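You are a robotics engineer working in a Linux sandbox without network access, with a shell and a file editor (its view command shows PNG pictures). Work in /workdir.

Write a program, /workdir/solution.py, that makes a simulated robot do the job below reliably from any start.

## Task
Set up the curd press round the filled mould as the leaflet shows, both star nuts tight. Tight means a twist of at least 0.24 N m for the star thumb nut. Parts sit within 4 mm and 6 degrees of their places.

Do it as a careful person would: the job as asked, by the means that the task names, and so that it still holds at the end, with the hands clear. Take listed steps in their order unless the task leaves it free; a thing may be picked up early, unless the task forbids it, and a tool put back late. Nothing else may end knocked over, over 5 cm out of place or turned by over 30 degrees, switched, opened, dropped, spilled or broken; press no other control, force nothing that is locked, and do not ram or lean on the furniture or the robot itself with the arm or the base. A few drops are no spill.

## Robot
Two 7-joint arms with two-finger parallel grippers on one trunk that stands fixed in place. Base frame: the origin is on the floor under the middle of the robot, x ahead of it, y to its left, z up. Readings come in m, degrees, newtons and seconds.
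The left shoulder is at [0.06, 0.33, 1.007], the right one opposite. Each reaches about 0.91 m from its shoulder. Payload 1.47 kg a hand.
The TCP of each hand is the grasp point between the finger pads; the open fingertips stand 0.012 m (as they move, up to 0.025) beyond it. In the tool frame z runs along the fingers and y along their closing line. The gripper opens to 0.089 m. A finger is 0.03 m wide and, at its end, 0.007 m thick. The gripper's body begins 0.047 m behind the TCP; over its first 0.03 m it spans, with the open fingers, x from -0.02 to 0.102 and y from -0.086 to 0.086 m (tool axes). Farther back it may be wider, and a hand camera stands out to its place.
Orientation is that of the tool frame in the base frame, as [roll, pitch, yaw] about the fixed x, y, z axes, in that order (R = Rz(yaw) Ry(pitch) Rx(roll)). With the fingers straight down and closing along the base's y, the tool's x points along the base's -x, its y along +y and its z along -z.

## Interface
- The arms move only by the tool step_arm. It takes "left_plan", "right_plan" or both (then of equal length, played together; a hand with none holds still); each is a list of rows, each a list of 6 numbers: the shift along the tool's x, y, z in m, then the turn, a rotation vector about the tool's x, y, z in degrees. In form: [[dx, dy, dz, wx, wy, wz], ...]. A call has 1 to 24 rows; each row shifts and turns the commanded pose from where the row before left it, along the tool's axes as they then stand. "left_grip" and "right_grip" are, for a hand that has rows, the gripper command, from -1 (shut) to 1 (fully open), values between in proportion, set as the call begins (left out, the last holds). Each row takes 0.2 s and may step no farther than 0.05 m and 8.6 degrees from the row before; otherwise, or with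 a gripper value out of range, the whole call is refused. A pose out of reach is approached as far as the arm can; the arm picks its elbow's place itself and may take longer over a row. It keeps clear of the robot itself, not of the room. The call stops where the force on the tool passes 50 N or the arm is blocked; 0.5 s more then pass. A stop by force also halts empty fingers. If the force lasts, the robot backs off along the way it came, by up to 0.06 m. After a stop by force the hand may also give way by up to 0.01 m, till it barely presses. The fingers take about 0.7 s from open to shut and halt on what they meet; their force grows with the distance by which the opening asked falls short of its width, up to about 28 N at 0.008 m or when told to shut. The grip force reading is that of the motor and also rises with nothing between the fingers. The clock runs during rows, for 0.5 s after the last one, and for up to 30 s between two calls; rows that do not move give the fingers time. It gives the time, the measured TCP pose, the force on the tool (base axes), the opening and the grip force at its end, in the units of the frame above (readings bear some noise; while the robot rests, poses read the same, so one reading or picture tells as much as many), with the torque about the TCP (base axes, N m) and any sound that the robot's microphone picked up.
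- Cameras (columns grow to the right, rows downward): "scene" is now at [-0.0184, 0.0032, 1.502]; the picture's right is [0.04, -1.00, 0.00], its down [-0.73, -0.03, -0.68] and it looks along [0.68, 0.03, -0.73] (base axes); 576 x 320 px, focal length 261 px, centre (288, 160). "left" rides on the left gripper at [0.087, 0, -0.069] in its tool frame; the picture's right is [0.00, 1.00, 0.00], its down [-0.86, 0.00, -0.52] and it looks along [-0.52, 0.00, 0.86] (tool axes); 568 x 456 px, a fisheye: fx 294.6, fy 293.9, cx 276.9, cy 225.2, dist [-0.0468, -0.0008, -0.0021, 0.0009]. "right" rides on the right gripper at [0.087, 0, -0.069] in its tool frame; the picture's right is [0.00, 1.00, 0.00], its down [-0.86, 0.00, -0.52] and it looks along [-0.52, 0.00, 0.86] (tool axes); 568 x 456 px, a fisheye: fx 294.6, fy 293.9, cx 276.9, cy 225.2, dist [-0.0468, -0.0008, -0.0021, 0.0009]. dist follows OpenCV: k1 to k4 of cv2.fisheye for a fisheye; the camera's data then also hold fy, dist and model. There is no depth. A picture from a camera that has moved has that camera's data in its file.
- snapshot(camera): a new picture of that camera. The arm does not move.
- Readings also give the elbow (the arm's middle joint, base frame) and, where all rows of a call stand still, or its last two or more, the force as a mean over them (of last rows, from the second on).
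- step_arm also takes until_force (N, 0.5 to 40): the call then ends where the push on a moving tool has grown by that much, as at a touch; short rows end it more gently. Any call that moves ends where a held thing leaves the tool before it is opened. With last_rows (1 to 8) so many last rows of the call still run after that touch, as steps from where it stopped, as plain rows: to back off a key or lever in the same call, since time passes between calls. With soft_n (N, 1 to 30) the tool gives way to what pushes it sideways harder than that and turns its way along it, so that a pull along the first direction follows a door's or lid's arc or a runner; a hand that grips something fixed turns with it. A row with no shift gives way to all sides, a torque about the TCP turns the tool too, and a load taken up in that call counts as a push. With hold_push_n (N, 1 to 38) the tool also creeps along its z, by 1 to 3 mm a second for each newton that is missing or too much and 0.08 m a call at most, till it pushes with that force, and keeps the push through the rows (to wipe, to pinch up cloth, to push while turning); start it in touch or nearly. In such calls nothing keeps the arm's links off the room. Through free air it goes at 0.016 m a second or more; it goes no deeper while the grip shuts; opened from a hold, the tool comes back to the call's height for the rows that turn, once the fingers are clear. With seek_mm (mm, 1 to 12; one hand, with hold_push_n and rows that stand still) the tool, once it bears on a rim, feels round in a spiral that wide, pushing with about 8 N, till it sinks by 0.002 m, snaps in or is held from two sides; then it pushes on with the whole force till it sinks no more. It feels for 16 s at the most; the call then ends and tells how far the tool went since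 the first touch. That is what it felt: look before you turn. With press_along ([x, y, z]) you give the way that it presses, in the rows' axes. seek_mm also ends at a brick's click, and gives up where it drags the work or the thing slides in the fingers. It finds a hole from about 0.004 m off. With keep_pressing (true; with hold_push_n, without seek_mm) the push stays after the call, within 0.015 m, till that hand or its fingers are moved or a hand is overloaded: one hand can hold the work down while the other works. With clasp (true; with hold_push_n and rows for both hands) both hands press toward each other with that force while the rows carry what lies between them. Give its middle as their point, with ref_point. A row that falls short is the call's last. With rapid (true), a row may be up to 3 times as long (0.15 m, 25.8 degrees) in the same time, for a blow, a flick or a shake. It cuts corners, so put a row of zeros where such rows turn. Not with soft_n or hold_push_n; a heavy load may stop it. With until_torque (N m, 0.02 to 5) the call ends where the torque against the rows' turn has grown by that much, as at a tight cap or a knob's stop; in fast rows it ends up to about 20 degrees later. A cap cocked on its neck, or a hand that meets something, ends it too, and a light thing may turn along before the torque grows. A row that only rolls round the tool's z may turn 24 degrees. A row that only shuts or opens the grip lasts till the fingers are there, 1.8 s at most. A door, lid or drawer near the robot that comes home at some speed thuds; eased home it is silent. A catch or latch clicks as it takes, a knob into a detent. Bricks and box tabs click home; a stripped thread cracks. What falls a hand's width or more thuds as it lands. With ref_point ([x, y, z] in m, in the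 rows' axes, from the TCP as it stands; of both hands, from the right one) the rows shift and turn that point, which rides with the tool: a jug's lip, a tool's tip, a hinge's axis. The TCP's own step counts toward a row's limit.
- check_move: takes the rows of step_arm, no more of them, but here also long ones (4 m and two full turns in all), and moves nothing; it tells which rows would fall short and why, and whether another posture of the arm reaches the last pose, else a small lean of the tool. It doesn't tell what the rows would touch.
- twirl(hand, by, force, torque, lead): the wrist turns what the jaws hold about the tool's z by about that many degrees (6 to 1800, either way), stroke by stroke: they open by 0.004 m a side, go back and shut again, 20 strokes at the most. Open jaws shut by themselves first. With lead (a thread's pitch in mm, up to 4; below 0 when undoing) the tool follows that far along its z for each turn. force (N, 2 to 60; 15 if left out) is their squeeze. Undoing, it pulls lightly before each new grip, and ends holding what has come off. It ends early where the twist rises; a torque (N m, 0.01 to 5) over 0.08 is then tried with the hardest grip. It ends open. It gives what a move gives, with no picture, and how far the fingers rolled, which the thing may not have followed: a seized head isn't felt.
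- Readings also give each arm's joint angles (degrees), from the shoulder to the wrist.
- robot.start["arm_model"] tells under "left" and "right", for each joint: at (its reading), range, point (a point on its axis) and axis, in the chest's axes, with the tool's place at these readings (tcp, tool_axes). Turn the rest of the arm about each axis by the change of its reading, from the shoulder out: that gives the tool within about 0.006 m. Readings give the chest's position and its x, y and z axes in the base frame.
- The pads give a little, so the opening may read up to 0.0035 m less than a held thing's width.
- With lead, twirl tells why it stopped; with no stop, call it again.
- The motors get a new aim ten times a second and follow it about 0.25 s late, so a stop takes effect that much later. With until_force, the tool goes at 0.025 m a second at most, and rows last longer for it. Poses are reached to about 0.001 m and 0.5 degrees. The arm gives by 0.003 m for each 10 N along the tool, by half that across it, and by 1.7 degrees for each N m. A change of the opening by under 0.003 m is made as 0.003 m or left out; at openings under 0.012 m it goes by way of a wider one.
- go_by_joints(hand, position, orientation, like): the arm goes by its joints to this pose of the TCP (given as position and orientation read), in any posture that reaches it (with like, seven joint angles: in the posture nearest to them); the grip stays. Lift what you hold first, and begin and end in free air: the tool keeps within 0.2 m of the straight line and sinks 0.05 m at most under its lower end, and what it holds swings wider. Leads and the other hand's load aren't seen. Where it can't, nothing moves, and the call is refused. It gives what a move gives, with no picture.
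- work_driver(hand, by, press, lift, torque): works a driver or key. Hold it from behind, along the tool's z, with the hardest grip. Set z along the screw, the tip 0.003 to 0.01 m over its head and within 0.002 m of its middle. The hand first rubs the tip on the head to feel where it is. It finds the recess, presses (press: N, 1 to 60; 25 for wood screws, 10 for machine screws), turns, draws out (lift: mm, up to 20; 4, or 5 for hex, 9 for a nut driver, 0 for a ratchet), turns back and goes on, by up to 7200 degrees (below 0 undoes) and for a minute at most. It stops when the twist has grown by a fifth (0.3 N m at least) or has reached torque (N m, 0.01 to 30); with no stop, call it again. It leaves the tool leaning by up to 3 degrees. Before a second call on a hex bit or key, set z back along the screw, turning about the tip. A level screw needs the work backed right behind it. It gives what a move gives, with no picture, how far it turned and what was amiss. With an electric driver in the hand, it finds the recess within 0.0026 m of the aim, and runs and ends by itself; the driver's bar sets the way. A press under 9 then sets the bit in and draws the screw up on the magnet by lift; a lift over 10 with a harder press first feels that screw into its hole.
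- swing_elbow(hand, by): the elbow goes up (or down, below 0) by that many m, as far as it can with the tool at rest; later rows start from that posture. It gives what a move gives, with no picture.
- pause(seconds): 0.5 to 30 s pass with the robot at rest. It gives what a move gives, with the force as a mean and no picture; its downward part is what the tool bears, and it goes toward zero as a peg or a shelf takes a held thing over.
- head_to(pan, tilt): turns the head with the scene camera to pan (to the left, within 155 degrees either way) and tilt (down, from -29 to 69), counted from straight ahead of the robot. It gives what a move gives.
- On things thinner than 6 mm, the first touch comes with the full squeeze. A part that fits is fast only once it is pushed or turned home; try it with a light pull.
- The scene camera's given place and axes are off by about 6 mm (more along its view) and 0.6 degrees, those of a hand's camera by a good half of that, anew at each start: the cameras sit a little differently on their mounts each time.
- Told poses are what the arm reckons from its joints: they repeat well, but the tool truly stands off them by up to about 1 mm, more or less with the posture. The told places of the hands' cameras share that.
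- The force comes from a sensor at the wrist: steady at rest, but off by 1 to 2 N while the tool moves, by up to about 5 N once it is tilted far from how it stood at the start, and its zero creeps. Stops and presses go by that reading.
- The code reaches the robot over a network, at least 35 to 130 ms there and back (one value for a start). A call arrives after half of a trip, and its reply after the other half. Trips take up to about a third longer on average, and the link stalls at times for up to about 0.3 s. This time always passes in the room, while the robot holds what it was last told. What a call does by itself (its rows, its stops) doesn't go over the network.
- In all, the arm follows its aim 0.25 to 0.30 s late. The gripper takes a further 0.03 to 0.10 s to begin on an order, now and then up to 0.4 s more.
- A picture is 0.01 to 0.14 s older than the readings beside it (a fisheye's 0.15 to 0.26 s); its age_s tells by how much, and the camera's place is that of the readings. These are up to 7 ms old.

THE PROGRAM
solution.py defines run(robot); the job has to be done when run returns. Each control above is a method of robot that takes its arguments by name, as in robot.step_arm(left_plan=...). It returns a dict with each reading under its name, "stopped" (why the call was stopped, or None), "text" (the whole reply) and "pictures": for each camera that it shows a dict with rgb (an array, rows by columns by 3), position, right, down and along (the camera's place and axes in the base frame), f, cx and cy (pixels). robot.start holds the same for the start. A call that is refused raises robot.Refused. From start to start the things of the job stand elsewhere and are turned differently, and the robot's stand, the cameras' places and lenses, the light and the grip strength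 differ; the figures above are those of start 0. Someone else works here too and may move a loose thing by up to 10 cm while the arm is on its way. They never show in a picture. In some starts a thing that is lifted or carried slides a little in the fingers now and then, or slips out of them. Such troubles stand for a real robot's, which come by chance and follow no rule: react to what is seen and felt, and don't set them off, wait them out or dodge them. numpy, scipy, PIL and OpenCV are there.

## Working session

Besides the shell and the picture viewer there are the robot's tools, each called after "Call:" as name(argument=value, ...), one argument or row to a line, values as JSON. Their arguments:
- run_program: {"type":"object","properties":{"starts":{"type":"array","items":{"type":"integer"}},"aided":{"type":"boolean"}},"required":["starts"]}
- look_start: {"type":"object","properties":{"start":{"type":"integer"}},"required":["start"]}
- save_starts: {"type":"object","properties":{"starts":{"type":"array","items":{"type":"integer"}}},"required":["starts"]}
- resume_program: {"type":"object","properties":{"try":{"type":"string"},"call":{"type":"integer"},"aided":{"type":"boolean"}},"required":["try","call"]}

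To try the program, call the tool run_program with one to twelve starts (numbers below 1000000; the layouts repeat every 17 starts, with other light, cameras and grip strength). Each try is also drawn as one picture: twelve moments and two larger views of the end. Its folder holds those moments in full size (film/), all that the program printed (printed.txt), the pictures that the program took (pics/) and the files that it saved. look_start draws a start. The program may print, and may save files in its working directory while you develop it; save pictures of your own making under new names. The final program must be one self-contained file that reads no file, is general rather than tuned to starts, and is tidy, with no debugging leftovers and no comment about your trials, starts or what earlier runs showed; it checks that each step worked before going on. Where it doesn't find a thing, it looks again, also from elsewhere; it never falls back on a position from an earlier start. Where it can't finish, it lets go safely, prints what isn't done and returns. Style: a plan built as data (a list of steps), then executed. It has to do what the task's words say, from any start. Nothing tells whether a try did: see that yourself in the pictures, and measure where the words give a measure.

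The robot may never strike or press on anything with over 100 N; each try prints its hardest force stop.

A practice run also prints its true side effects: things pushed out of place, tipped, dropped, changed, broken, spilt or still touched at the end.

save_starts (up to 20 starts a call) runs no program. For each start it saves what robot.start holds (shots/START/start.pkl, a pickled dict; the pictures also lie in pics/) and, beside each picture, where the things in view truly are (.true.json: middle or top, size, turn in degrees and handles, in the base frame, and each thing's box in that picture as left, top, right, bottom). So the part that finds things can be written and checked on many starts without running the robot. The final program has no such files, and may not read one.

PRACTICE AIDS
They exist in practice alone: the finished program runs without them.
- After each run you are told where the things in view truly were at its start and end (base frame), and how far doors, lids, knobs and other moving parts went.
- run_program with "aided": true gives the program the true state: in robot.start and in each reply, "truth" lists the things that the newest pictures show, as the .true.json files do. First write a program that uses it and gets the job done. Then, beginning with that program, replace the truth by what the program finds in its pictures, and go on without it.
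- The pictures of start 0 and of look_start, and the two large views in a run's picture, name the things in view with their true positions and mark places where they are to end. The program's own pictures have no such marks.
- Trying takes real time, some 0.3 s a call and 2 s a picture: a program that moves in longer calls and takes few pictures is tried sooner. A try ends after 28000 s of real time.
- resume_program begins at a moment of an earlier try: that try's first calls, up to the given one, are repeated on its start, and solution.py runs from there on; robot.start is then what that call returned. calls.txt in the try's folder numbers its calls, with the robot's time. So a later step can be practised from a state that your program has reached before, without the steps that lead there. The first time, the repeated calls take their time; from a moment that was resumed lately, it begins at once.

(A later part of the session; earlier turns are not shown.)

```bash
cd /workdir && cat src/d_scene.py src/e_planning.py
```

```text
# ---------------------------------------------------------------- finding the parts

CELL = 0.0025
TABLE_XS, TABLE_YS = np.arange(0.48, 0.96, CELL), np.arange(-0.7, 0.7, CELL)
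FLOORS = {"board": TABLE_TOP, "base": BOARD_TOP}
ROCKING = ("bar", "collar", "nut")
LEAST_LIKENESS = 0.3


def colour_shares(part, views, others):
    """For each point of the part's body that is in sight, how likely it is to show the part's colour."""
    points = carry(part.pose, part.shape.core)
    return np.concatenate([sample(view.colours[part.shape.colour], view.project(points)[None])
                           [0, view.sees(points, view.screens(part, others))] for view in views])


def likeness(part, views, others):
    """How much the pictures look like the part in its pose (0 to 1), and the weight of that evidence."""
    shares = colour_shares(part, views, others)
    colour, (agreement, length) = np.sqrt(shares.sum() / (len(shares) + 3)), match(part, views, others)
    return colour * agreement, colour * (agreement - 0.2) * length


def facing(part, views, most=3):
    """The views that show the part best."""
    framed = [view for view in views if view.frames(view.project(part.middle))]
    return sorted(framed, key=lambda view: norm(view.eye - part.middle))[:most]


@dataclass
class Find:
    pose: np.ndarray
    likeness: float
    evidence: float


class Scene:
    """What is known of the parts."""

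    def __init__(self):
        self.parts = []

    def named(self, kind):
        return [part for part in self.parts if part.kind == kind]

    def besides(self, *parts):
        return [other for other in self.parts if other not in parts]

    @property
    def press(self):
        """The base and the parts that are seated on it."""
        return self.named("base") + [part for part in self.parts if part.seated]

    @property
    def loose(self):
        return self.besides(*self.named("board"), *self.press)

    @property
    def back(self):
        """The x of the board's far edge, behind which stand the leaflet and other people's things."""
        return min((board.pose[0, 3] + board.shape.half[0, 0] for board in self.named("board")), default=TABLE_XS[-1])

    def level(self, points, kind=None):
        """The height of the surface, of table, board or press, that a part of that kind would lie on at each point."""
        level = np.full(points.shape[:-1], FLOORS.get(kind, TABLE_TOP))
        for floor in self.named("board") + self.press if kind not in FLOORS else []:
            local, shape = carry(inverse(floor.pose), points), floor.shape
            for prism in np.flatnonzero((shape.half.max(1) > 0.02) & (shape.wall > 0.02)):
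                over = shape.section(local[..., :2] - shape.at[prism], prism) < 0
                level = np.where(over, np.maximum(level, floor.pose[2, 3] + shape.top[prism]), level)
        return level

    def hovering(self, part):
        """How far the part is above the height at which it would rest."""
        points = carry(part.pose, part.shape.rims)
        return (points[:, 2] - self.level(points, part.kind)).min()

    def resting(self, part):
        """The pose of the part stood upright on what is under it."""
        standing = Part(part.kind, upright(part.middle, bearing(part.pose[:3, 0])))
        return shifted(standing.pose, -UP * self.hovering(standing))

    def bare_board(self):
        """Points where the board's own colour is to be seen; till it is found, the middle of the table's front."""
        points = lattice(TABLE_XS[::3], TABLE_YS[::3], BOARD_TOP).reshape(-1, 3)
        if self.parts:
            return points[np.abs(self.level(points) - BOARD_TOP) < 0.003]
        return points[(np.abs(points[:, :2] - [0.725, -0.045]) < [0.135, 0.315]).all(1)]

    def hints(self, part, views):
        """Upright poses where the pictures show a patch of the part's colour and size, the likeliest first."""
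        shape = part.shape
        ground = lattice(TABLE_XS, TABLE_YS, 0.0)
        ground[..., 2] = self.level(ground, part.kind)
        points = ground + UP * shape.top[shape.half.prod(1).argmax()]
        shares = weights = 0
        for view in views:
            pixels = view.project(points)
            weight = sample(view.free, pixels) * (0.25 / norm(points - view.eye, axis=2)) ** 4
            shares, weights = shares + weight * sample(view.colours[shape.colour], pixels), weights + weight
        patch = (shares / (weights + 0.02)).astype(np.float32)
        line = np.arange(-int(shape.radius / CELL) - 4, int(shape.radius / CELL) + 5) * CELL
        yaws = np.arange(0, 180, 4) if shape.period == 180 and part.kind != "board" else [0]
        responses = []
        for yaw in yaws:
            local = carry(upright((0, 0, 0), -yaw), lattice(line, line, 0))
            outside = shape.section(local[..., None, :2] - shape.at).min(-1)
            inside, rim = outside < 0, (outside > 0.003) & (outside < 0.01)
            stencil = inside / inside.sum() - 0.6 * rim / rim.sum()
            responses.append(cv2.filter2D(patch, -1, stencil, borderType=cv2.BORDER_CONSTANT))
        best, turns = np.max(responses, 0) * (ground[..., 0] < self.back), np.argmax(responses, 0)
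        while best.max() > 0.12:
            spot = np.unravel_index(best.argmax(), best.shape)
            hint = Part(part.kind, upright(ground[spot], yaws[turns[spot]]))
            yield shifted(hint.pose, -UP * self.hovering(hint) * (not shape.tumbles))
            best[norm((ground - ground[spot])[..., :2], axis=2) < 1.3 * shape.radius] = 0

    def attitudes(self, guess, views, others):
        """The likeliest tilted, lying or overturned poses of a part near a guess."""
        trials = []
        for tilt in range(15, 91 if guess.shape.reversible else 181, 15):
            for way in np.linspace(0, 360, 1 + int(20 * np.sin(np.radians(tilt))), endpoint=False):
                trial = Part(guess.kind, turned(guess.pose, tilt * toward(way), guess.middle))
                trial.pose = shifted(trial.pose, -UP * self.hovering(trial))
                trials.append((sweep(trial, views, others, 0.005 + guess.shape.bound / 3, spins(trial)[::2], stride=2), trial))
        return [trial for _, trial in sorted(trials, key=lambda find: -find[0])[:12]]

    def refine(self, trial, views, others, reach):
        """Fits a part to the pictures near its pose, and stands it on its floor if it is all but standing there."""
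        sweep(trial, views, others, reach, spins(trial))
        fit([trial], views, others, FREE if len(views) > 1 and trial.kind not in FLOORS else LEVEL)
        if trial.shape.reversible and trial.tilt > 90:
            trial.pose = trial.pose @ trial.shape.flip
        standing = Part(trial.kind, upright(trial.middle - UP * trial.shape.height / 2, bearing(trial.pose[:3, 0])))
        lean = np.abs(carry(standing.pose, trial.shape.points) - carry(trial.pose, trial.shape.points))[:, 2].max()
        gap = self.hovering(standing)
        if lean < 0.002 + trial.shape.radius / 30 and abs(gap) < 0.004:
            trial.pose = shifted(standing.pose, -UP * gap)
            fit([trial], views, others, LEVEL, (3, 2, 2))

    def weigh(self, trial, views, others):
        """A find, with its evidence lessened if it hovers or lies upside down."""
        like, evidence = likeness(trial, views, others)
        evidence *= max(0.7, 1 - (self.hovering(trial) / 0.008) ** 2) * np.interp(trial.tilt, (0, 5, 110, 140), (1.05, 1, 1, 0.85))
        return Find(trial.pose, like, evidence)

    def find(self, part, views, thorough=False):
        """Seeks the part all over the pictures; gives its best find and those of other attitudes, best first."""
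        others, spots = self.besides(part), []
        former = [part.pose] if part.pose is not None else []
        for start in itertools.chain(former, itertools.islice(self.hints(part, views), 4)):
            trial = Part(part.kind, start)
            shown, core = facing(trial, views), carry(start, part.shape.core)
            if shown and all((other.distance(core) < 0).mean() < 0.25 for other in others if other.kind != "board"):
                colour = colour_shares(trial, shown, others).sum() / len(shown)
                self.refine(trial, shown, others, 0.008 + part.shape.height / 10)
                spots.append((colour, start, shown, [self.weigh(trial, shown, others)]))
        if part.shape.tumbles and (thorough or all(finds[0].likeness < 0.5 for *_, finds in spots)):
            tried = []
            for colour, start, shown, finds in sorted(spots, key=lambda spot: -spot[0] - 100 * spot[3][0].likeness):
                guess = Part(part.kind, upright(Part(part.kind, start).middle - UP * part.shape.height / 2))
                if colour > 20 and len(tried) < 2 and all(norm(guess.middle - middle) > 0.008 for middle in tried):
                    tried.append(guess.middle)
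                    for trial in self.attitudes(guess, shown, others):
                        self.refine(trial, shown, others, 0.004)
                        finds.append(self.weigh(trial, shown, others))
        ranked = [sorted(finds, key=lambda find: -find.evidence) for *_, finds in spots]
        ranked = [finds for finds in ranked if finds[0].likeness > LEAST_LIKENESS]
        best = max(ranked, key=lambda finds: finds[0].likeness, default=[])
        nearby = [find for finds in ranked for find in finds if norm(find.pose[:3, 3] - best[0].pose[:3, 3]) < 2.2 * part.shape.bound]
        return sorted(nearby, key=lambda find: -find.evidence)

    def track_press(self, views, freedom=LEVEL):
        """Fits the press, as one, to the pictures; tells whether they show it where it was."""
        base, firm = self.press[0], [part for part in self.press if part.kind not in ROCKING]
        before = base.pose
        fit(firm, views, self.parts, freedom, (6, 4, 3, 2, 2))
        for part in self.press[len(firm):]:
            part.pose = base.pose @ inverse(before) @ part.pose
        agreements, lengths = np.transpose([match(part, views, self.parts) for part in firm])
        return agreements @ lengths / lengths.sum() > LEAST_LIKENESS

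    def absent(self, part, views):
        """Whether the pictures show the part's place without the part."""
        shares = colour_shares(part, views, self.parts)
        return len(shares) > 0.7 * len(part.shape.core) and shares.mean() < 0.2


# ---------------------------------------------------------------- reach, clearance, grasps and routes

SHOULDERS = {"left": np.array([0.06, 0.33, 1.007]), "right": np.array([0.06, -0.33, 1.007])}
UPPER_ARM, FOREARM = 0.2977, 0.3513
LONGEST_STRETCH, WIDEST_TWIST, LEAST_BEND = 0.635, 158, 17
EASY_GAP, ROUTE_GAP = 0.009, 0.02
LIFT = 0.045
FILLED = ("mould",)
CAMERA_PLACE, CAMERA_ALONG = (0.087, 0, -0.069), (-0.515, 0, 0.857)
METRES_PER_UNIT = np.array([1, 1, 1, 0.003, 0.004, 0.004])


@dataclass(frozen=True)
class Hold:
    """A way to hold a part: its width there, the play left on opening and the sites (x, y, heading) on it.

    lows are heights of the fingers' lowest point over the part's underside. Sites and lows are listed
    best first. A tilted pad touches the part at pad from its middle.
    """
    width: float
    play: float
    lows: tuple
    best_tilt: float
    sites: tuple = ((0, 0, 0),)
    tilts: range = range(-30, 71, 10)
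    pad: float = -0.008

    def tool(self, site, low, tilt):
        """The tool's pose in the part's frame."""
        touch = np.array([self.pad * np.clip(tilt / 25, -1, 1), 0, finger_reach(self.width) - 0.0035])
        height = low + 0.0035 + (0.0115 + touch[0] * np.sign(tilt)) * abs(np.sin(np.radians(tilt)))
        return tool_at([*site[:2], height, site[2], tilt, 0]) @ pose(-touch)


HOLDS = {
    "tray": [Hold(0.0028, 0.014, (0.0055,), 0, tuple((x, 0.0583, heading) for x in (0, 0.02, -0.02) for heading in (0, 180)))],
    "stand": [Hold(0.0081, 0.012, (0.0095, 0.013), 0, ((0, 0.0468, 0), (0, 0.0468, 180)))],
    "mould": [Hold(0.085, 0.004, (0.04,), 10)],
    "follower": [Hold(0.022, 0.012, (0.013, 0.018, 0.022), 10)],
    "block": [Hold(0.0415, 0.012, (0.016, 0.022), 10)],
    "bar": [Hold(0.032, 0.012, (0.0025,), 10, tuple((x, 0, 0) for x in (0, 0.025, -0.025)), range(-30, 61, 5))],
    "collar": [Hold(0.018, 0.012, (0.002, 0.005), 20), Hold(0.018, 0.012, (-0.011,), 0, tilts=range(55, 76, 5), pad=0.006)],
    "nut": [Hold(0.036, 0.012, (0.004, 0.008), 20)],
}


@dataclass
class Grasp:
    """The tool's pose in a part's frame, the opening that frees the part, and how far it falls when freed."""
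    part: Part
    tool: np.ndarray
    width: float
    opening: float
    fall: float

    @property
    def balls(self):
        """The hand with the part in it, as balls in the tool frame."""
        points = carry(inverse(self.tool), np.vstack([self.part.shape.rims[::2], self.part.shape.core[::3]]))
        return np.vstack([hand_balls(self.width), np.c_[points, np.zeros(len(points))]])


def grasps_on(part):
    """All grasps on a part, each with a cost for how much less sure it is than the best."""
    for hold in HOLDS[part.kind]:
        for site, low, tilt in itertools.product(hold.sites, hold.lows, hold.tilts):
            cost = ((tilt - hold.best_tilt) / 35) ** 2 + 0.6 * hold.lows.index(low) + 25 * abs(site[0])
            yield cost, Grasp(part, hold.tool(site, low, tilt), hold.width, hold.width + hold.play, max(0.002 - low, 0))


def equivalents(shape, frame):
    """The poses in which a shape fills the same room as in the given one."""
    yaws = np.array([0, 180]) if shape.period == 180 else bearing(frame[2, :3]) + np.arange(0, 360, 10)
    frames = frame @ upright((0, 0, 0), yaws)
    return np.vstack([frames, frames @ shape.flip]) if shape.reversible else frames


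class Arm:
    """What one arm can reach, and how it gets there without touching anything."""

    def __init__(self, side, scene):
        self.side, self.scene, self.shoulder = side, scene, SHOULDERS[side]
        self.outward = np.sign(self.shoulder[1])

    def limb(self, tools):
        """The wrist's place and the forearm's direction at each tool pose, with the elbow up."""
        behind, axis = carry(tools, (0, 0, -0.2466)), tools[..., :3, 2]
        forearm = behind - self.shoulder
        for _ in range(2):
            wrist = behind - 0.076 * across(forearm, axis)
            line, stretch = wrist - self.shoulder, norm(wrist - self.shoulder, axis=-1, keepdims=True)
            droop = 0.2225 + np.arccos(np.clip((stretch ** 2 + FOREARM ** 2 - UPPER_ARM ** 2) / (2 * stretch * FOREARM), -1, 1))
            forearm = np.cos(droop) * line / stretch + np.sin(droop) * across(-UP, line / stretch)
        return wrist, forearm

    def stretch(self, tools):
        return norm(self.limb(tools)[0] - self.shoulder, axis=-1)

    def wrist_angles(self, tools):
        """The sizes of the forearm's roll, the wrist's bend and the hand's roll."""
        (wrist, forearm), axis = self.limb(tools), tools[..., :3, 2]
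        return (angle_between(across(axis, forearm), across(self.shoulder - wrist, forearm)),
                angle_between(axis, forearm), angle_between(across(forearm, axis), tools[..., :3, 0]))

    def twist(self, tools):
        return wrap(bearing(tools[..., :3, 0]) - bearing(tools[..., :3, 3] - self.shoulder))

    def station(self, tool):
        """The tool's station, with the heading counted so that the wrist need not pass its stop."""
        station = station_of(tool)
        station[3] = bearing(tool[:3, 3] - self.shoulder) + self.twist(tool)
        return station

    def reaches(self, tools, allowance=0.0):
        """Which tool poses are in reach without the wrist folding over; the allowance widens the limits."""
        (forearm_roll, bend, hand_roll), give = self.wrist_angles(tools), 700 * allowance
        within = (self.stretch(tools) < LONGEST_STRETCH + allowance) & (forearm_roll < 145 + give) & (bend > LEAST_BEND + forearm_roll / 12 - give)
        within &= np.maximum(np.abs(self.twist(tools)), hand_roll) < WIDEST_TWIST + give
        return within & (tools[..., 2, 2] < -0.2) & (tools[..., 1, 3] * self.outward > -0.27 - allowance) & (tools[..., 0, 3] > 0.33)

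    def clearance(self, tools, balls, obstacles):
        """The least gap, at each tool pose, between the balls with the forearm and the obstacles with the room."""
        wrist, forearm = self.limb(tools)
        forearm = wrist[..., None, :] - forearm[..., None, :] * np.array([[0], [0.07], [0.14]])
        centres = np.concatenate([carry(tools, balls[:, :3]), forearm], -2)
        radii = np.r_[balls[:, 3], 0.055, 0.055, 0.055]
        gaps = np.minimum(centres[..., 2] - TABLE_TOP, self.scene.back + 0.02 - centres[..., 0])
        for part in obstacles:
            local, shape = carry(inverse(part.pose), centres), part.shape
            near = (np.hypot(local[..., 0], local[..., 1]) < shape.radius + radii + 0.04) & (local[..., 2] < shape.height + radii + 0.04)
            gaps[near] = np.minimum(gaps[near], shape.distance(local[near]))
        return np.minimum((gaps - radii).min(-1), 0.04)

    def descent_costs(self, tools, height, grasp, obstacles, margin=0.003):
        """The cost of going straight down from a height to each tool pose and working the fingers there."""
        rises = np.r_[0, 0.008, np.linspace(0.018, height, 2 + int(height / 0.03))]
        paths = shifted(tools[:, None], np.outer(rises, UP))
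        costs, able = np.full(len(tools), np.inf), self.reaches(paths, -margin).all(1)
        gaps = self.clearance(paths[able], hand_balls(grasp.opening), obstacles)
        shut = self.clearance(tools[able], finger_balls(grasp.width), obstacles)
        tightness = np.maximum(EASY_GAP - gaps[:, 1:].min(1), 0) / 0.004
        strain = np.maximum(self.stretch(paths[able, -1]) - 0.61, 0) / 0.03 + (self.twist(tools[able]) / 130) ** 2
        costs[able] = np.where(np.minimum(gaps.min(1), shut) > margin / 2, tightness ** 2 + strain, np.inf)
        return costs

    def taking_costs(self, tools, grasp, obstacles):
        """The cost of taking a part at each tool pose; the hand must not meet the part on its way down."""
        costs, balls = self.descent_costs(tools, LIFT, grasp, obstacles), hand_balls(grasp.opening)
        able = np.isfinite(costs)
        centres = carry(shifted(tools[able, None], np.outer([0, 0.008, 0.016, 0.025], UP)), balls[:, :3])
        gaps = (grasp.part.distance(centres) - balls[:, 3]).min((1, 2))
        costs[able] += np.where(gaps > 0.001, (station_of(tools[able])[:, 5] / 20) ** 2, np.inf)
        return costs

    def viewpoints(self, part):
        """Tool poses from which to see a part closely, each the best addition to those before it."""
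        azimuth, shape = bearing(part.middle - self.shoulder), part.shape
        distances = 0.145 + 0.8 * shape.bound + np.array([0, 0.04, 0.09])
        grid = np.array(list(itertools.product(distances, np.arange(-100, 101, 20), np.arange(-5, 56, 15))))
        tools = tool_at(np.c_[np.zeros((len(grid), 3)), azimuth + grid[:, 1], grid[:, 2], np.zeros(len(grid))])
        rays = carry(tools, CAMERA_ALONG)
        eyes = part.middle - rays * grid[:, :1]
        tools = shifted(tools, eyes - carry(tools, CAMERA_PLACE))
        able = self.reaches(tools, -0.005) & (self.clearance(tools, hand_balls(FULL_OPENING), self.scene.parts) > ROUTE_GAP)
        able &= self.wrist_angles(tools)[0] < 75
        points = carry(part.pose, shape.points[::4])
        worth = np.full(len(grid), -np.inf)
        for i in np.flatnonzero(able):
            hidden = np.any([other.hides(points, eyes[i]) for other in self.scene.besides(part)], 0).mean()
            worth[i] = -2 * hidden - 7 * grid[i, 0] - abs(grid[i, 1]) / 250 - (angle_between(rays[i], -UP) / 60) ** 2
        novelty = np.zeros(len(grid))
        while np.isfinite(worth.max()):
            best = (worth + novelty).argmax()
            yield tools[best]
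            apart = angle_between(rays, rays[best])
            novelty = np.minimum(novelty if novelty.any() else 1.5, apart / 35)
            worth[apart < 10] = -np.inf

    def route(self, start, goal, balls, obstacles, level=False):
        """Legs from one tool pose to another, each as the station where it ends and its least gap; none if there is no way.

        With level, the tool's tilt changes no more than it must.
        """
        ends = np.array([self.station(start), self.station(goal)])
        end_gaps = self.clearance(tool_at(ends), balls, obstacles)
        allowance = max(0.003, self.stretch(tool_at(ends)).max() - LONGEST_STRETCH + 0.001)

        def gaps(stations):
            tools, away = tool_at(stations), norm((stations[:, None] - ends) * METRES_PER_UNIT, axis=2)
            needed = np.minimum((0.8 * end_gaps - 0.0005 + 0.2 * np.maximum(away - 0.03, 0)).min(1), ROUTE_GAP)
            gap = self.clearance(tools, balls, obstacles)
            return np.where((gap >= needed) & self.reaches(tools, allowance), gap, -np.inf)

        chance = np.random.default_rng(0)
        escapes = [(0, up) for up in (0.025, 0.05, 0.08, 0.12, 0.16, 0.2)] + list(itertools.product((-0.06, -0.13), (0.01, 0.05, 0.11)))
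        nodes = (ends[:, None] + np.array(escapes) @ np.eye(6)[[0, 2]]).reshape(-1, 6)
        shares = chance.uniform(-0.2, 1.2, (300, 2)).clip(0, 1)[:, [0, 0, 0, 1, 1, 1]]
        strays = chance.normal((-0.03, 0, 0.05, 0, 0, 0), (0.06, 0.06, 0.07, 20, 0, 0), (300, 6)) * chance.uniform(0.2, 1.5, (300, 1))
        strays += ends[0] + shares * (ends[1] - ends[0])
        if not level:
            strays[::2, 4] *= chance.uniform(-0.3, 1, 150).clip(0)
        nodes = np.vstack([nodes, strays])
        nodes = np.vstack([ends, nodes[np.isfinite(gaps(nodes)) & (nodes[:, 2] < 1.12)][:140]])
        steps = (nodes[:, None] - nodes) * METRES_PER_UNIT
        lowness = np.clip((0.89 - nodes[:, 2]) / 0.08, 0, 1)
        costs = 0.04 + norm(steps, axis=2) + np.abs(steps[..., 4]) + 2 * (lowness[:, None] + lowness) * norm(steps[..., :2], axis=2)
        checked = {}
        for _ in range(500):
            before = dijkstra(costs, indices=1, return_predecessors=True)[1]
            if before[0] < 0:
                break
            legs = [(0, before[0])]
            while legs[-1][1] != 1:
                legs.append((legs[-1][1], before[legs[-1][1]]))
            for a, b in set(legs) - set(checked):
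                checked[a, b] = gaps(np.linspace(nodes[a], nodes[b], 3 + int(norm(steps[a, b]) / 0.01))).min()
                if np.isinf(checked[a, b]):
                    costs[a, b] = costs[b, a] = np.inf
            if all(np.isfinite(checked[leg]) for leg in legs):
                return [(nodes[b], checked[a, b]) for a, b in legs]
        return []


@dataclass
class Transfer:
    """An arm, its grasp, and the tool's poses where it takes the part and where it lets go."""
    arm: Arm
    grasp: Grasp
    take: np.ndarray
    leave: np.ndarray


def plan_transfer(arms, part, goal, hover, obstacles):
    """The easiest way to bring a part to a goal, coming down on it from a height; None if there is none."""
    options, starts, goals = [], equivalents(part.shape, part.pose), equivalents(part.shape, goal)
    for arm, (cost, grasp) in itertools.product(arms, grasps_on(part)):
        takes, leaves = starts @ grasp.tool, shifted(goals @ grasp.tool, UP * grasp.fall)
        taking = arm.taking_costs(takes, grasp, obstacles)
        if np.isfinite(taking).any():
            leaving = arm.descent_costs(leaves, hover - grasp.fall, grasp, obstacles)
            costs = cost + taking[:, None] + leaving + np.abs(arm.twist(takes)[:, None] - arm.twist(leaves)) / 400
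            i, j = np.unravel_index(costs.argmin(), costs.shape)
            if np.isfinite(costs[i, j]):
                options.append((costs[i, j], Transfer(arm, replace(grasp, tool=inverse(part.pose) @ takes[i]), takes[i], leaves[j])))
    for _, transfer in sorted(options, key=lambda option: option[0])[:8]:
        ends = shifted(transfer.take, UP * LIFT), shifted(transfer.leave, UP * (hover - transfer.grasp.fall))
        if transfer.arm.route(*ends, transfer.grasp.balls, obstacles, part.kind in FILLED):
            return transfer
    return None
```

```bash
cd /workdir && cat src/f_hands.py; cat dbg.py build.sh lg ed.py
```

```text
# ---------------------------------------------------------------- moving the hands

ROWS_PER_CALL = 24
FASTEST_PACE, CARRYING_PACE, FEELING_PACE = 0.04, 0.025, 0.0025
USUAL_BOARD_SHADE = np.float32([0.16, 0.26, 5])


class Hand(Arm):
    """An arm with its gripper and camera. aim is the pose commanded, tool the pose measured; a pace is in m a row."""

    def __init__(self, robot, side, scene):
        super().__init__(side, scene)
        self.robot, self.grasp, self.fingers = robot, None, None
        self.mount, self.board_shade = pose(), USUAL_BOARD_SHADE
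        self.rest = tool_at([0.38, 0.52 * self.outward, 1.09, 0, 0, 0])
        self.read(robot.start)
        self.aim = self.tool

    @property
    def obstacles(self):
        return self.scene.besides(self.grasp and self.grasp.part)

    def read(self, reply):
        axes = Rotation.from_euler("xyz", reply[f"{self.side}_orientation"], degrees=True).as_matrix()
        self.tool, self.opening = pose(reply[f"{self.side}_position"], axes), reply[f"{self.side}_opening"]
        joints, line = reply[f"{self.side}_joint angles"], self.limb(self.tool)[0] - self.shoulder
        swivel = angle_between(np.cross(line, reply[f"{self.side}_elbow"] - self.shoulder), np.cross(line, UP))
        self.awry = swivel > 40 or joints[5] < 5 or max(abs(joints[0]), abs(joints[4])) > 130
        if self.grasp:
            self.grasp.part.pose = self.tool @ inverse(self.grasp.tool)

    def check_hold(self):
        if self.grasp and self.opening < 0.4 * self.grasp.width:
            part, self.grasp = self.grasp.part, None
            part.pose = self.scene.resting(part)
            raise Trouble(f"the {part.kind} slipped out of the fingers")

    def play(self, tools, opening=None, **options):
        """Leads the tool through the poses, one a row; gives the reason if it was stopped on the way."""
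        if opening is not None:
            options[f"{self.side}_grip"] = float(np.clip(2 * opening / FULL_OPENING - 1, -1, 1))
        for first in range(0, len(tools), ROWS_PER_CALL):
            poses = np.concatenate([[self.aim], tools[first:first + ROWS_PER_CALL]])
            steps = inverse(poses[:-1]) @ poses[1:]
            options[f"{self.side}_plan"] = np.c_[steps[:, :3, 3], turn_of(steps)].round(6).tolist()
            reply = self.robot.step_arm(**options)
            self.read(reply)
            self.aim = self.tool if reply["stopped"] else poses[-1]
            if reply["stopped"] and "left the tool" in reply["stopped"]:
                self.read(self.robot.pause(seconds=1))
            self.check_hold()
            if reply["stopped"]:
                return reply["stopped"]
        return None

    def slide(self, station, pace, **options):
        """Goes straight to a station; gives the reason if it was stopped on the way."""
        start = self.station(self.aim)
        rows = max(norm(station[:3] - start[:3]) / pace, np.abs(station[3:] - start[3:]).sum() / min(8, 300 * pace))
        stop = self.play(tool_at(np.linspace(start, station, int(rows) + 2)[1:]), **options)
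        if norm(self.tool[:3, 3] - self.aim[:3, 3]) > 0.004:
            self.aim = self.tool
            return stop or "the arm fell short"
        return stop

    def rise(self, height, pace=0.006, **options):
        return self.slide(self.station(shifted(self.aim, UP * height)), pace, **options)

    def sink(self, depth, force):
        """Goes down gently till the push has grown by the force; tells whether it has."""
        return bool(self.rise(-depth, FEELING_PACE, until_force=force))

    def seek(self):
        """Feels round for the seat on whose rim the held part bears, and presses it in."""
        self.play([self.aim] * 3, hold_push_n=4, seek_mm=5, press_along=(-UP @ self.aim[:3, :3]).round(4).tolist())
        self.aim = self.tool

    def travel(self, goal):
        """Goes to a tool pose by a way that keeps clear of everything."""
        balls = self.grasp.balls if self.grasp else hand_balls(self.opening)
        legs = self.route(self.aim, goal, balls, self.obstacles, self.grasp and self.grasp.part.kind in FILLED)
        if not legs:
            raise Trouble(f"the {self.side} hand found no clear way")
        for station, gap in legs:
            stop = self.slide(station, np.clip(1.2 * gap, 0.008, CARRYING_PACE if self.grasp else FASTEST_PACE))
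            if stop:
                raise Trouble(f"the {self.side} hand was stopped: {stop}")

    def settle(self, goal):
        """Brings the measured pose to a goal close by."""
        for share in (1, 0.7, 0.7, 0.7):
            shift, spin = (goal - self.tool)[:3, 3], turn_of(goal @ inverse(self.tool))
            if norm(shift[:2]) < 0.0004 and abs(shift[2]) < 0.0015 and norm(spin) < 0.4:
                break
            self.slide(self.station(nudged(self.aim, share * np.r_[shift, spin], self.aim[:3, 3])), 0.008)

    def set_fingers(self, opening):
        self.play([self.aim], opening)

    def look(self):
        self.read(self.robot.pause(seconds=0.5))
        self.check_hold()
        view = View(self.robot.snapshot(camera=self.side)["pictures"][self.side], self.tool, self.opening, self.mount)
        points = self.scene.bare_board()
        self.board_shade = view.balance(points[view.sees(points, self.scene.parts[1:])], self.board_shade)
        return view

    def unfold(self):
        """Takes the arm from any posture into its resting one with the elbow up."""
        self.rise(max(1.04 - self.aim[2, 3], 0), 0.02)
        station = station_of(self.tool)
        self.play(tool_at(np.linspace(station, [min(station[0], 0.4), station[1], 1.1, *station[3:]], 12)[1:]))
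        swing = -self.outward * bearing(self.rest[:3, 3] - self.shoulder)
        self.read(self.robot.go_by_joints(hand=self.side, position=self.rest[:3, 3].tolist(), orientation=[180, 0, 0],
                                          like=[swing, 0, 0, 100, 0, 80, swing]))
        self.aim = self.tool

    def park(self):
        if norm(self.tool[:3, 3] - self.rest[:3, 3]) > 0.01:
            self.travel(self.rest)




# ---- development hooks (not part of the final file)
import pickle, time, traceback, sys, os
np.set_printoptions(precision=4, suppress=True, linewidth=200)
CALLS, META, NOW = [], [], {'t': 0, 'n': 0, 'job': None, 'truth': None}
KIND={'press base':'base','whey tray':'tray','draining stand':'stand','cheese mould':'mould','follower disc':'follower','pressure block':'block','cross bar':'bar','brass collar':'collar','star thumb nut':'nut'}
def log(*a):
    with open('log.txt', 'a') as f: print(f"{NOW['n']:4d} {NOW['t']:6.1f}", *a, file=f)
class Spy:
    def __init__(s, r): s.r = r; s.start = r.start; s.Refused = r.Refused
    def __getattr__(s, k):
        def call(**kw):
            NOW['n'] += 1
            try: rep = getattr(s.r, k)(**kw)
            except s.r.Refused as e: log('REFUSED', k, e); raise
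            NOW['t'] = rep.get('time', NOW['t'])
            if 'time' in rep: NOW['rep'] = {a: b for a, b in rep.items() if a != 'pictures'}
            CALLS.append((NOW['n'], k, kw, {a: b for a, b in rep.items() if a not in ('pictures', 'truth')}))
            if k == 'snapshot': NOW['truth'] = rep.get('truth'); NOW['pic'] = {a: b for a, b in rep['pictures'][kw['camera']].items() if a != 'rgb'}
            h = 'left' if any(a.startswith('left') for a in kw) else 'right'
            if rep.get('stopped') or 'seek_mm' in kw or 'until_torque' in kw:
                log('   stop', h[0], np.array(rep[h + '_position']), 'F', rep[h + '_force'], 'T', rep[h + '_wrist_torque'], 'w', rep[h + '_opening'], (rep['stopped'] or '')[:170].replace('stopped in ', '').replace('the force on the tool changed by as much as was asked', 'force').split(';')[0])
            if rep.get('sound') or 'sound' in rep.get('text', ''): log('   SOUND', [l for l in rep['text'].split('\n') if 'sound' in l])
            return rep
        return call
def descr(p):
    if p.pose is None: return p.kind
    s = f"{p.kind} {p.middle} t{p.tilt:.0f}@{bearing(p.pose[:3,2]):.0f}" + (f" y{bearing(p.pose[:3,0]):.1f}" if p.shape.period == 180 else '')
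    T = [t for t in NOW['truth'] or [] if KIND.get(t['name']) == p.kind]
    if T:
        t = min(T, key=lambda t: norm(t['centre'] - p.middle)); s += f" [true-est {((t['centre'] - p.middle) * 1e3).round(1)} t{t['tilt']}" + (f" y{t['yaw']}]" if p.shape.period == 180 else ']')
    return s
def hook(cls, name, before=None, after=None):
    f = getattr(cls, name)
    def g(self, *a, **k):
        if before: before(self, *a, **k)
        r = f(self, *a, **k)
        if after: after(self, r, *a, **k)
        return r
    setattr(cls, name, g)
def looked(h, v):
    META.append(dict(n=NOW['n'], side=h.side, pic=NOW['pic'], tool=h.tool, opening=h.opening, mount=h.mount, shade=h.board_shade, truth=NOW['truth'],
                     parts=[(p.kind, p.pose, p.seated) for p in h.scene.parts], held=h.grasp and h.scene.parts.index(h.grasp.part), caller=sys._getframe(2).f_code.co_name))
    pickle.dump(META, open('meta.pkl', 'wb'))
hook(Hand, 'look', after=looked)
hook(Job, 'survey', after=lambda j, r: [log(' found', descr(p)) for p in j.scene.parts])
hook(Job, 'resurvey', before=lambda j: log('RESURVEY'), after=lambda j, r: [log(' found', descr(p)) for p in j.scene.loose])
hook(Job, 'examine', after=lambda j, r, p: log(' examined', len(r), descr(p), f"like {likeness(p, r, j.scene.parts)[0]:.2f}"))
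hook(Job, 'take', before=lambda j, t: log(' take', t.arm.side, station_of(t.take).round(3), '->', station_of(t.leave).round(3), 'fall', t.grasp.fall))
hook(Job, 'follow_held', before=lambda j, v: NOW.update(g=j.hand.grasp.tool),
     after=lambda j, r, v: log('  held', descr(j.hand.grasp.part), 'w', j.hand.opening, 'd', ((inverse(j.hand.grasp.tool) - inverse(NOW['g']))[:3, 3] * 1e3).round(1), turn_of(inverse(j.hand.grasp.tool) @ NOW['g']).round(1), f"m {match(j.hand.grasp.part, [v], j.scene.parts)[0]:.2f}"))
hook(Scene, 'track_press', before=lambda s, *a: NOW.update(b=s.press[0].pose), after=lambda s, r, v, *a: log('  press', r, ((s.press[0].pose - NOW['b'])[:3, 3] * 1e3).round(1), f"m {match(s.press[0], v, s.parts)[0]:.2f}", descr(s.press[0])))
hook(Job, 'release', before=lambda j, h: log('  release', descr(j.hand.grasp.part), 'rel', (carry(inverse(j.scene.press[0].pose), j.hand.grasp.part.pose[:3, 3]) * 1e3).round(1)))
hook(Job, 'review', after=lambda j, r, p: log(' review', descr(p), 'rel', (carry(inverse(j.scene.press[0].pose), p.pose[:3, 3]) * 1e3).round(1)))
hook(Job, 'wind', after=lambda j, r, p, m: log(' wound', r, descr(p)))
hook(Job, 'plan_stroke', after=lambda j, r, p: log(' stroke', r[0].side, len(r[1]), station_of(r[1][0]).round(3)))
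hook(Job, 'make_way', before=lambda j, *a: log('MAKE WAY'))
hook(Job, 'recover', before=lambda j: log('TROUBLE', sys.exc_info()[1]))
_persist = Job.persist
def persist(j, action, *a):
    i = [tuple(s[1:]) for s in PLAN].index((action, *a))
    if i < FIRST: return
    if i == FIRST and STATE:
        parts, mounts, active = pickle.load(open(STATE, 'rb'))[i]
        j.scene.parts[:] = [Part(*p) for p in parts]; j.hand = j.hands[active]
        for h, m in zip(j.hands, mounts): h.mount = m
    if i > LAST and i != len(PLAN) - 1: return
    STATES[i] = ([(p.kind, p.pose, p.seated) for p in j.scene.parts], [h.mount for h in j.hands], j.hands.index(j.hand)); pickle.dump(STATES, open('states.pkl', 'wb'))
    log('==', i, PLAN[i][0]); _persist(j, action, *a)
Job.persist = persist
FIRST, LAST, STATE, STATES = 0, 99, None, {}
_run = run
def run(robot):
    try: _run(Spy(robot))
    except Exception: log(traceback.format_exc()); print(traceback.format_exc()[-600:])
    pickle.dump(CALLS, open('calls.pkl', 'wb'))
    log('END cpu', round(time.process_time()))
hook(Hand, 'unfold', before=lambda h: log('UNFOLD', h.side, NOW.get('rep', {}).get(h.side + '_joint angles')))
#!/bin/bash
# dev build: build.sh ["python line appended"]; final build: cat src/*.py > solution.py
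cd /workdir; cat src/*.py dbg.py > solution.py; echo "$1" >> solution.py; python3 -c "exec(open('solution.py').read())" && echo built
#!/bin/bash
# lg run [from-pattern] [n]
f=/workdir/runs/$1/log.txt
if [ -n "$2" ]; then sed -n "/$2/,\$p" $f; else cat $f; fi | grep -v "press True" | sed 's/  */ /g; s/\[ /[/g; s/ \]/]/g; s/true-est //; s/row [0-9]* (\(left\|right\) hand): //' | cut -c1-165 | head -${3:-200}
def sub(f,*pairs):
    p='/workdir/src/'+f;s=open(p).read()
    for a,b in zip(pairs[::2],pairs[1::2]):
        assert s.count(a)==1,(f,s.count(a),a)
        s=s.replace(a,b)
    open(p,'w').write(s)
def between(f,a,b,new):
    p='/workdir/src/'+f;s=open(p).read();i=s.index(a);j=s.index(b,i);open(p,'w').write(s[:i]+new+s[j:])
```

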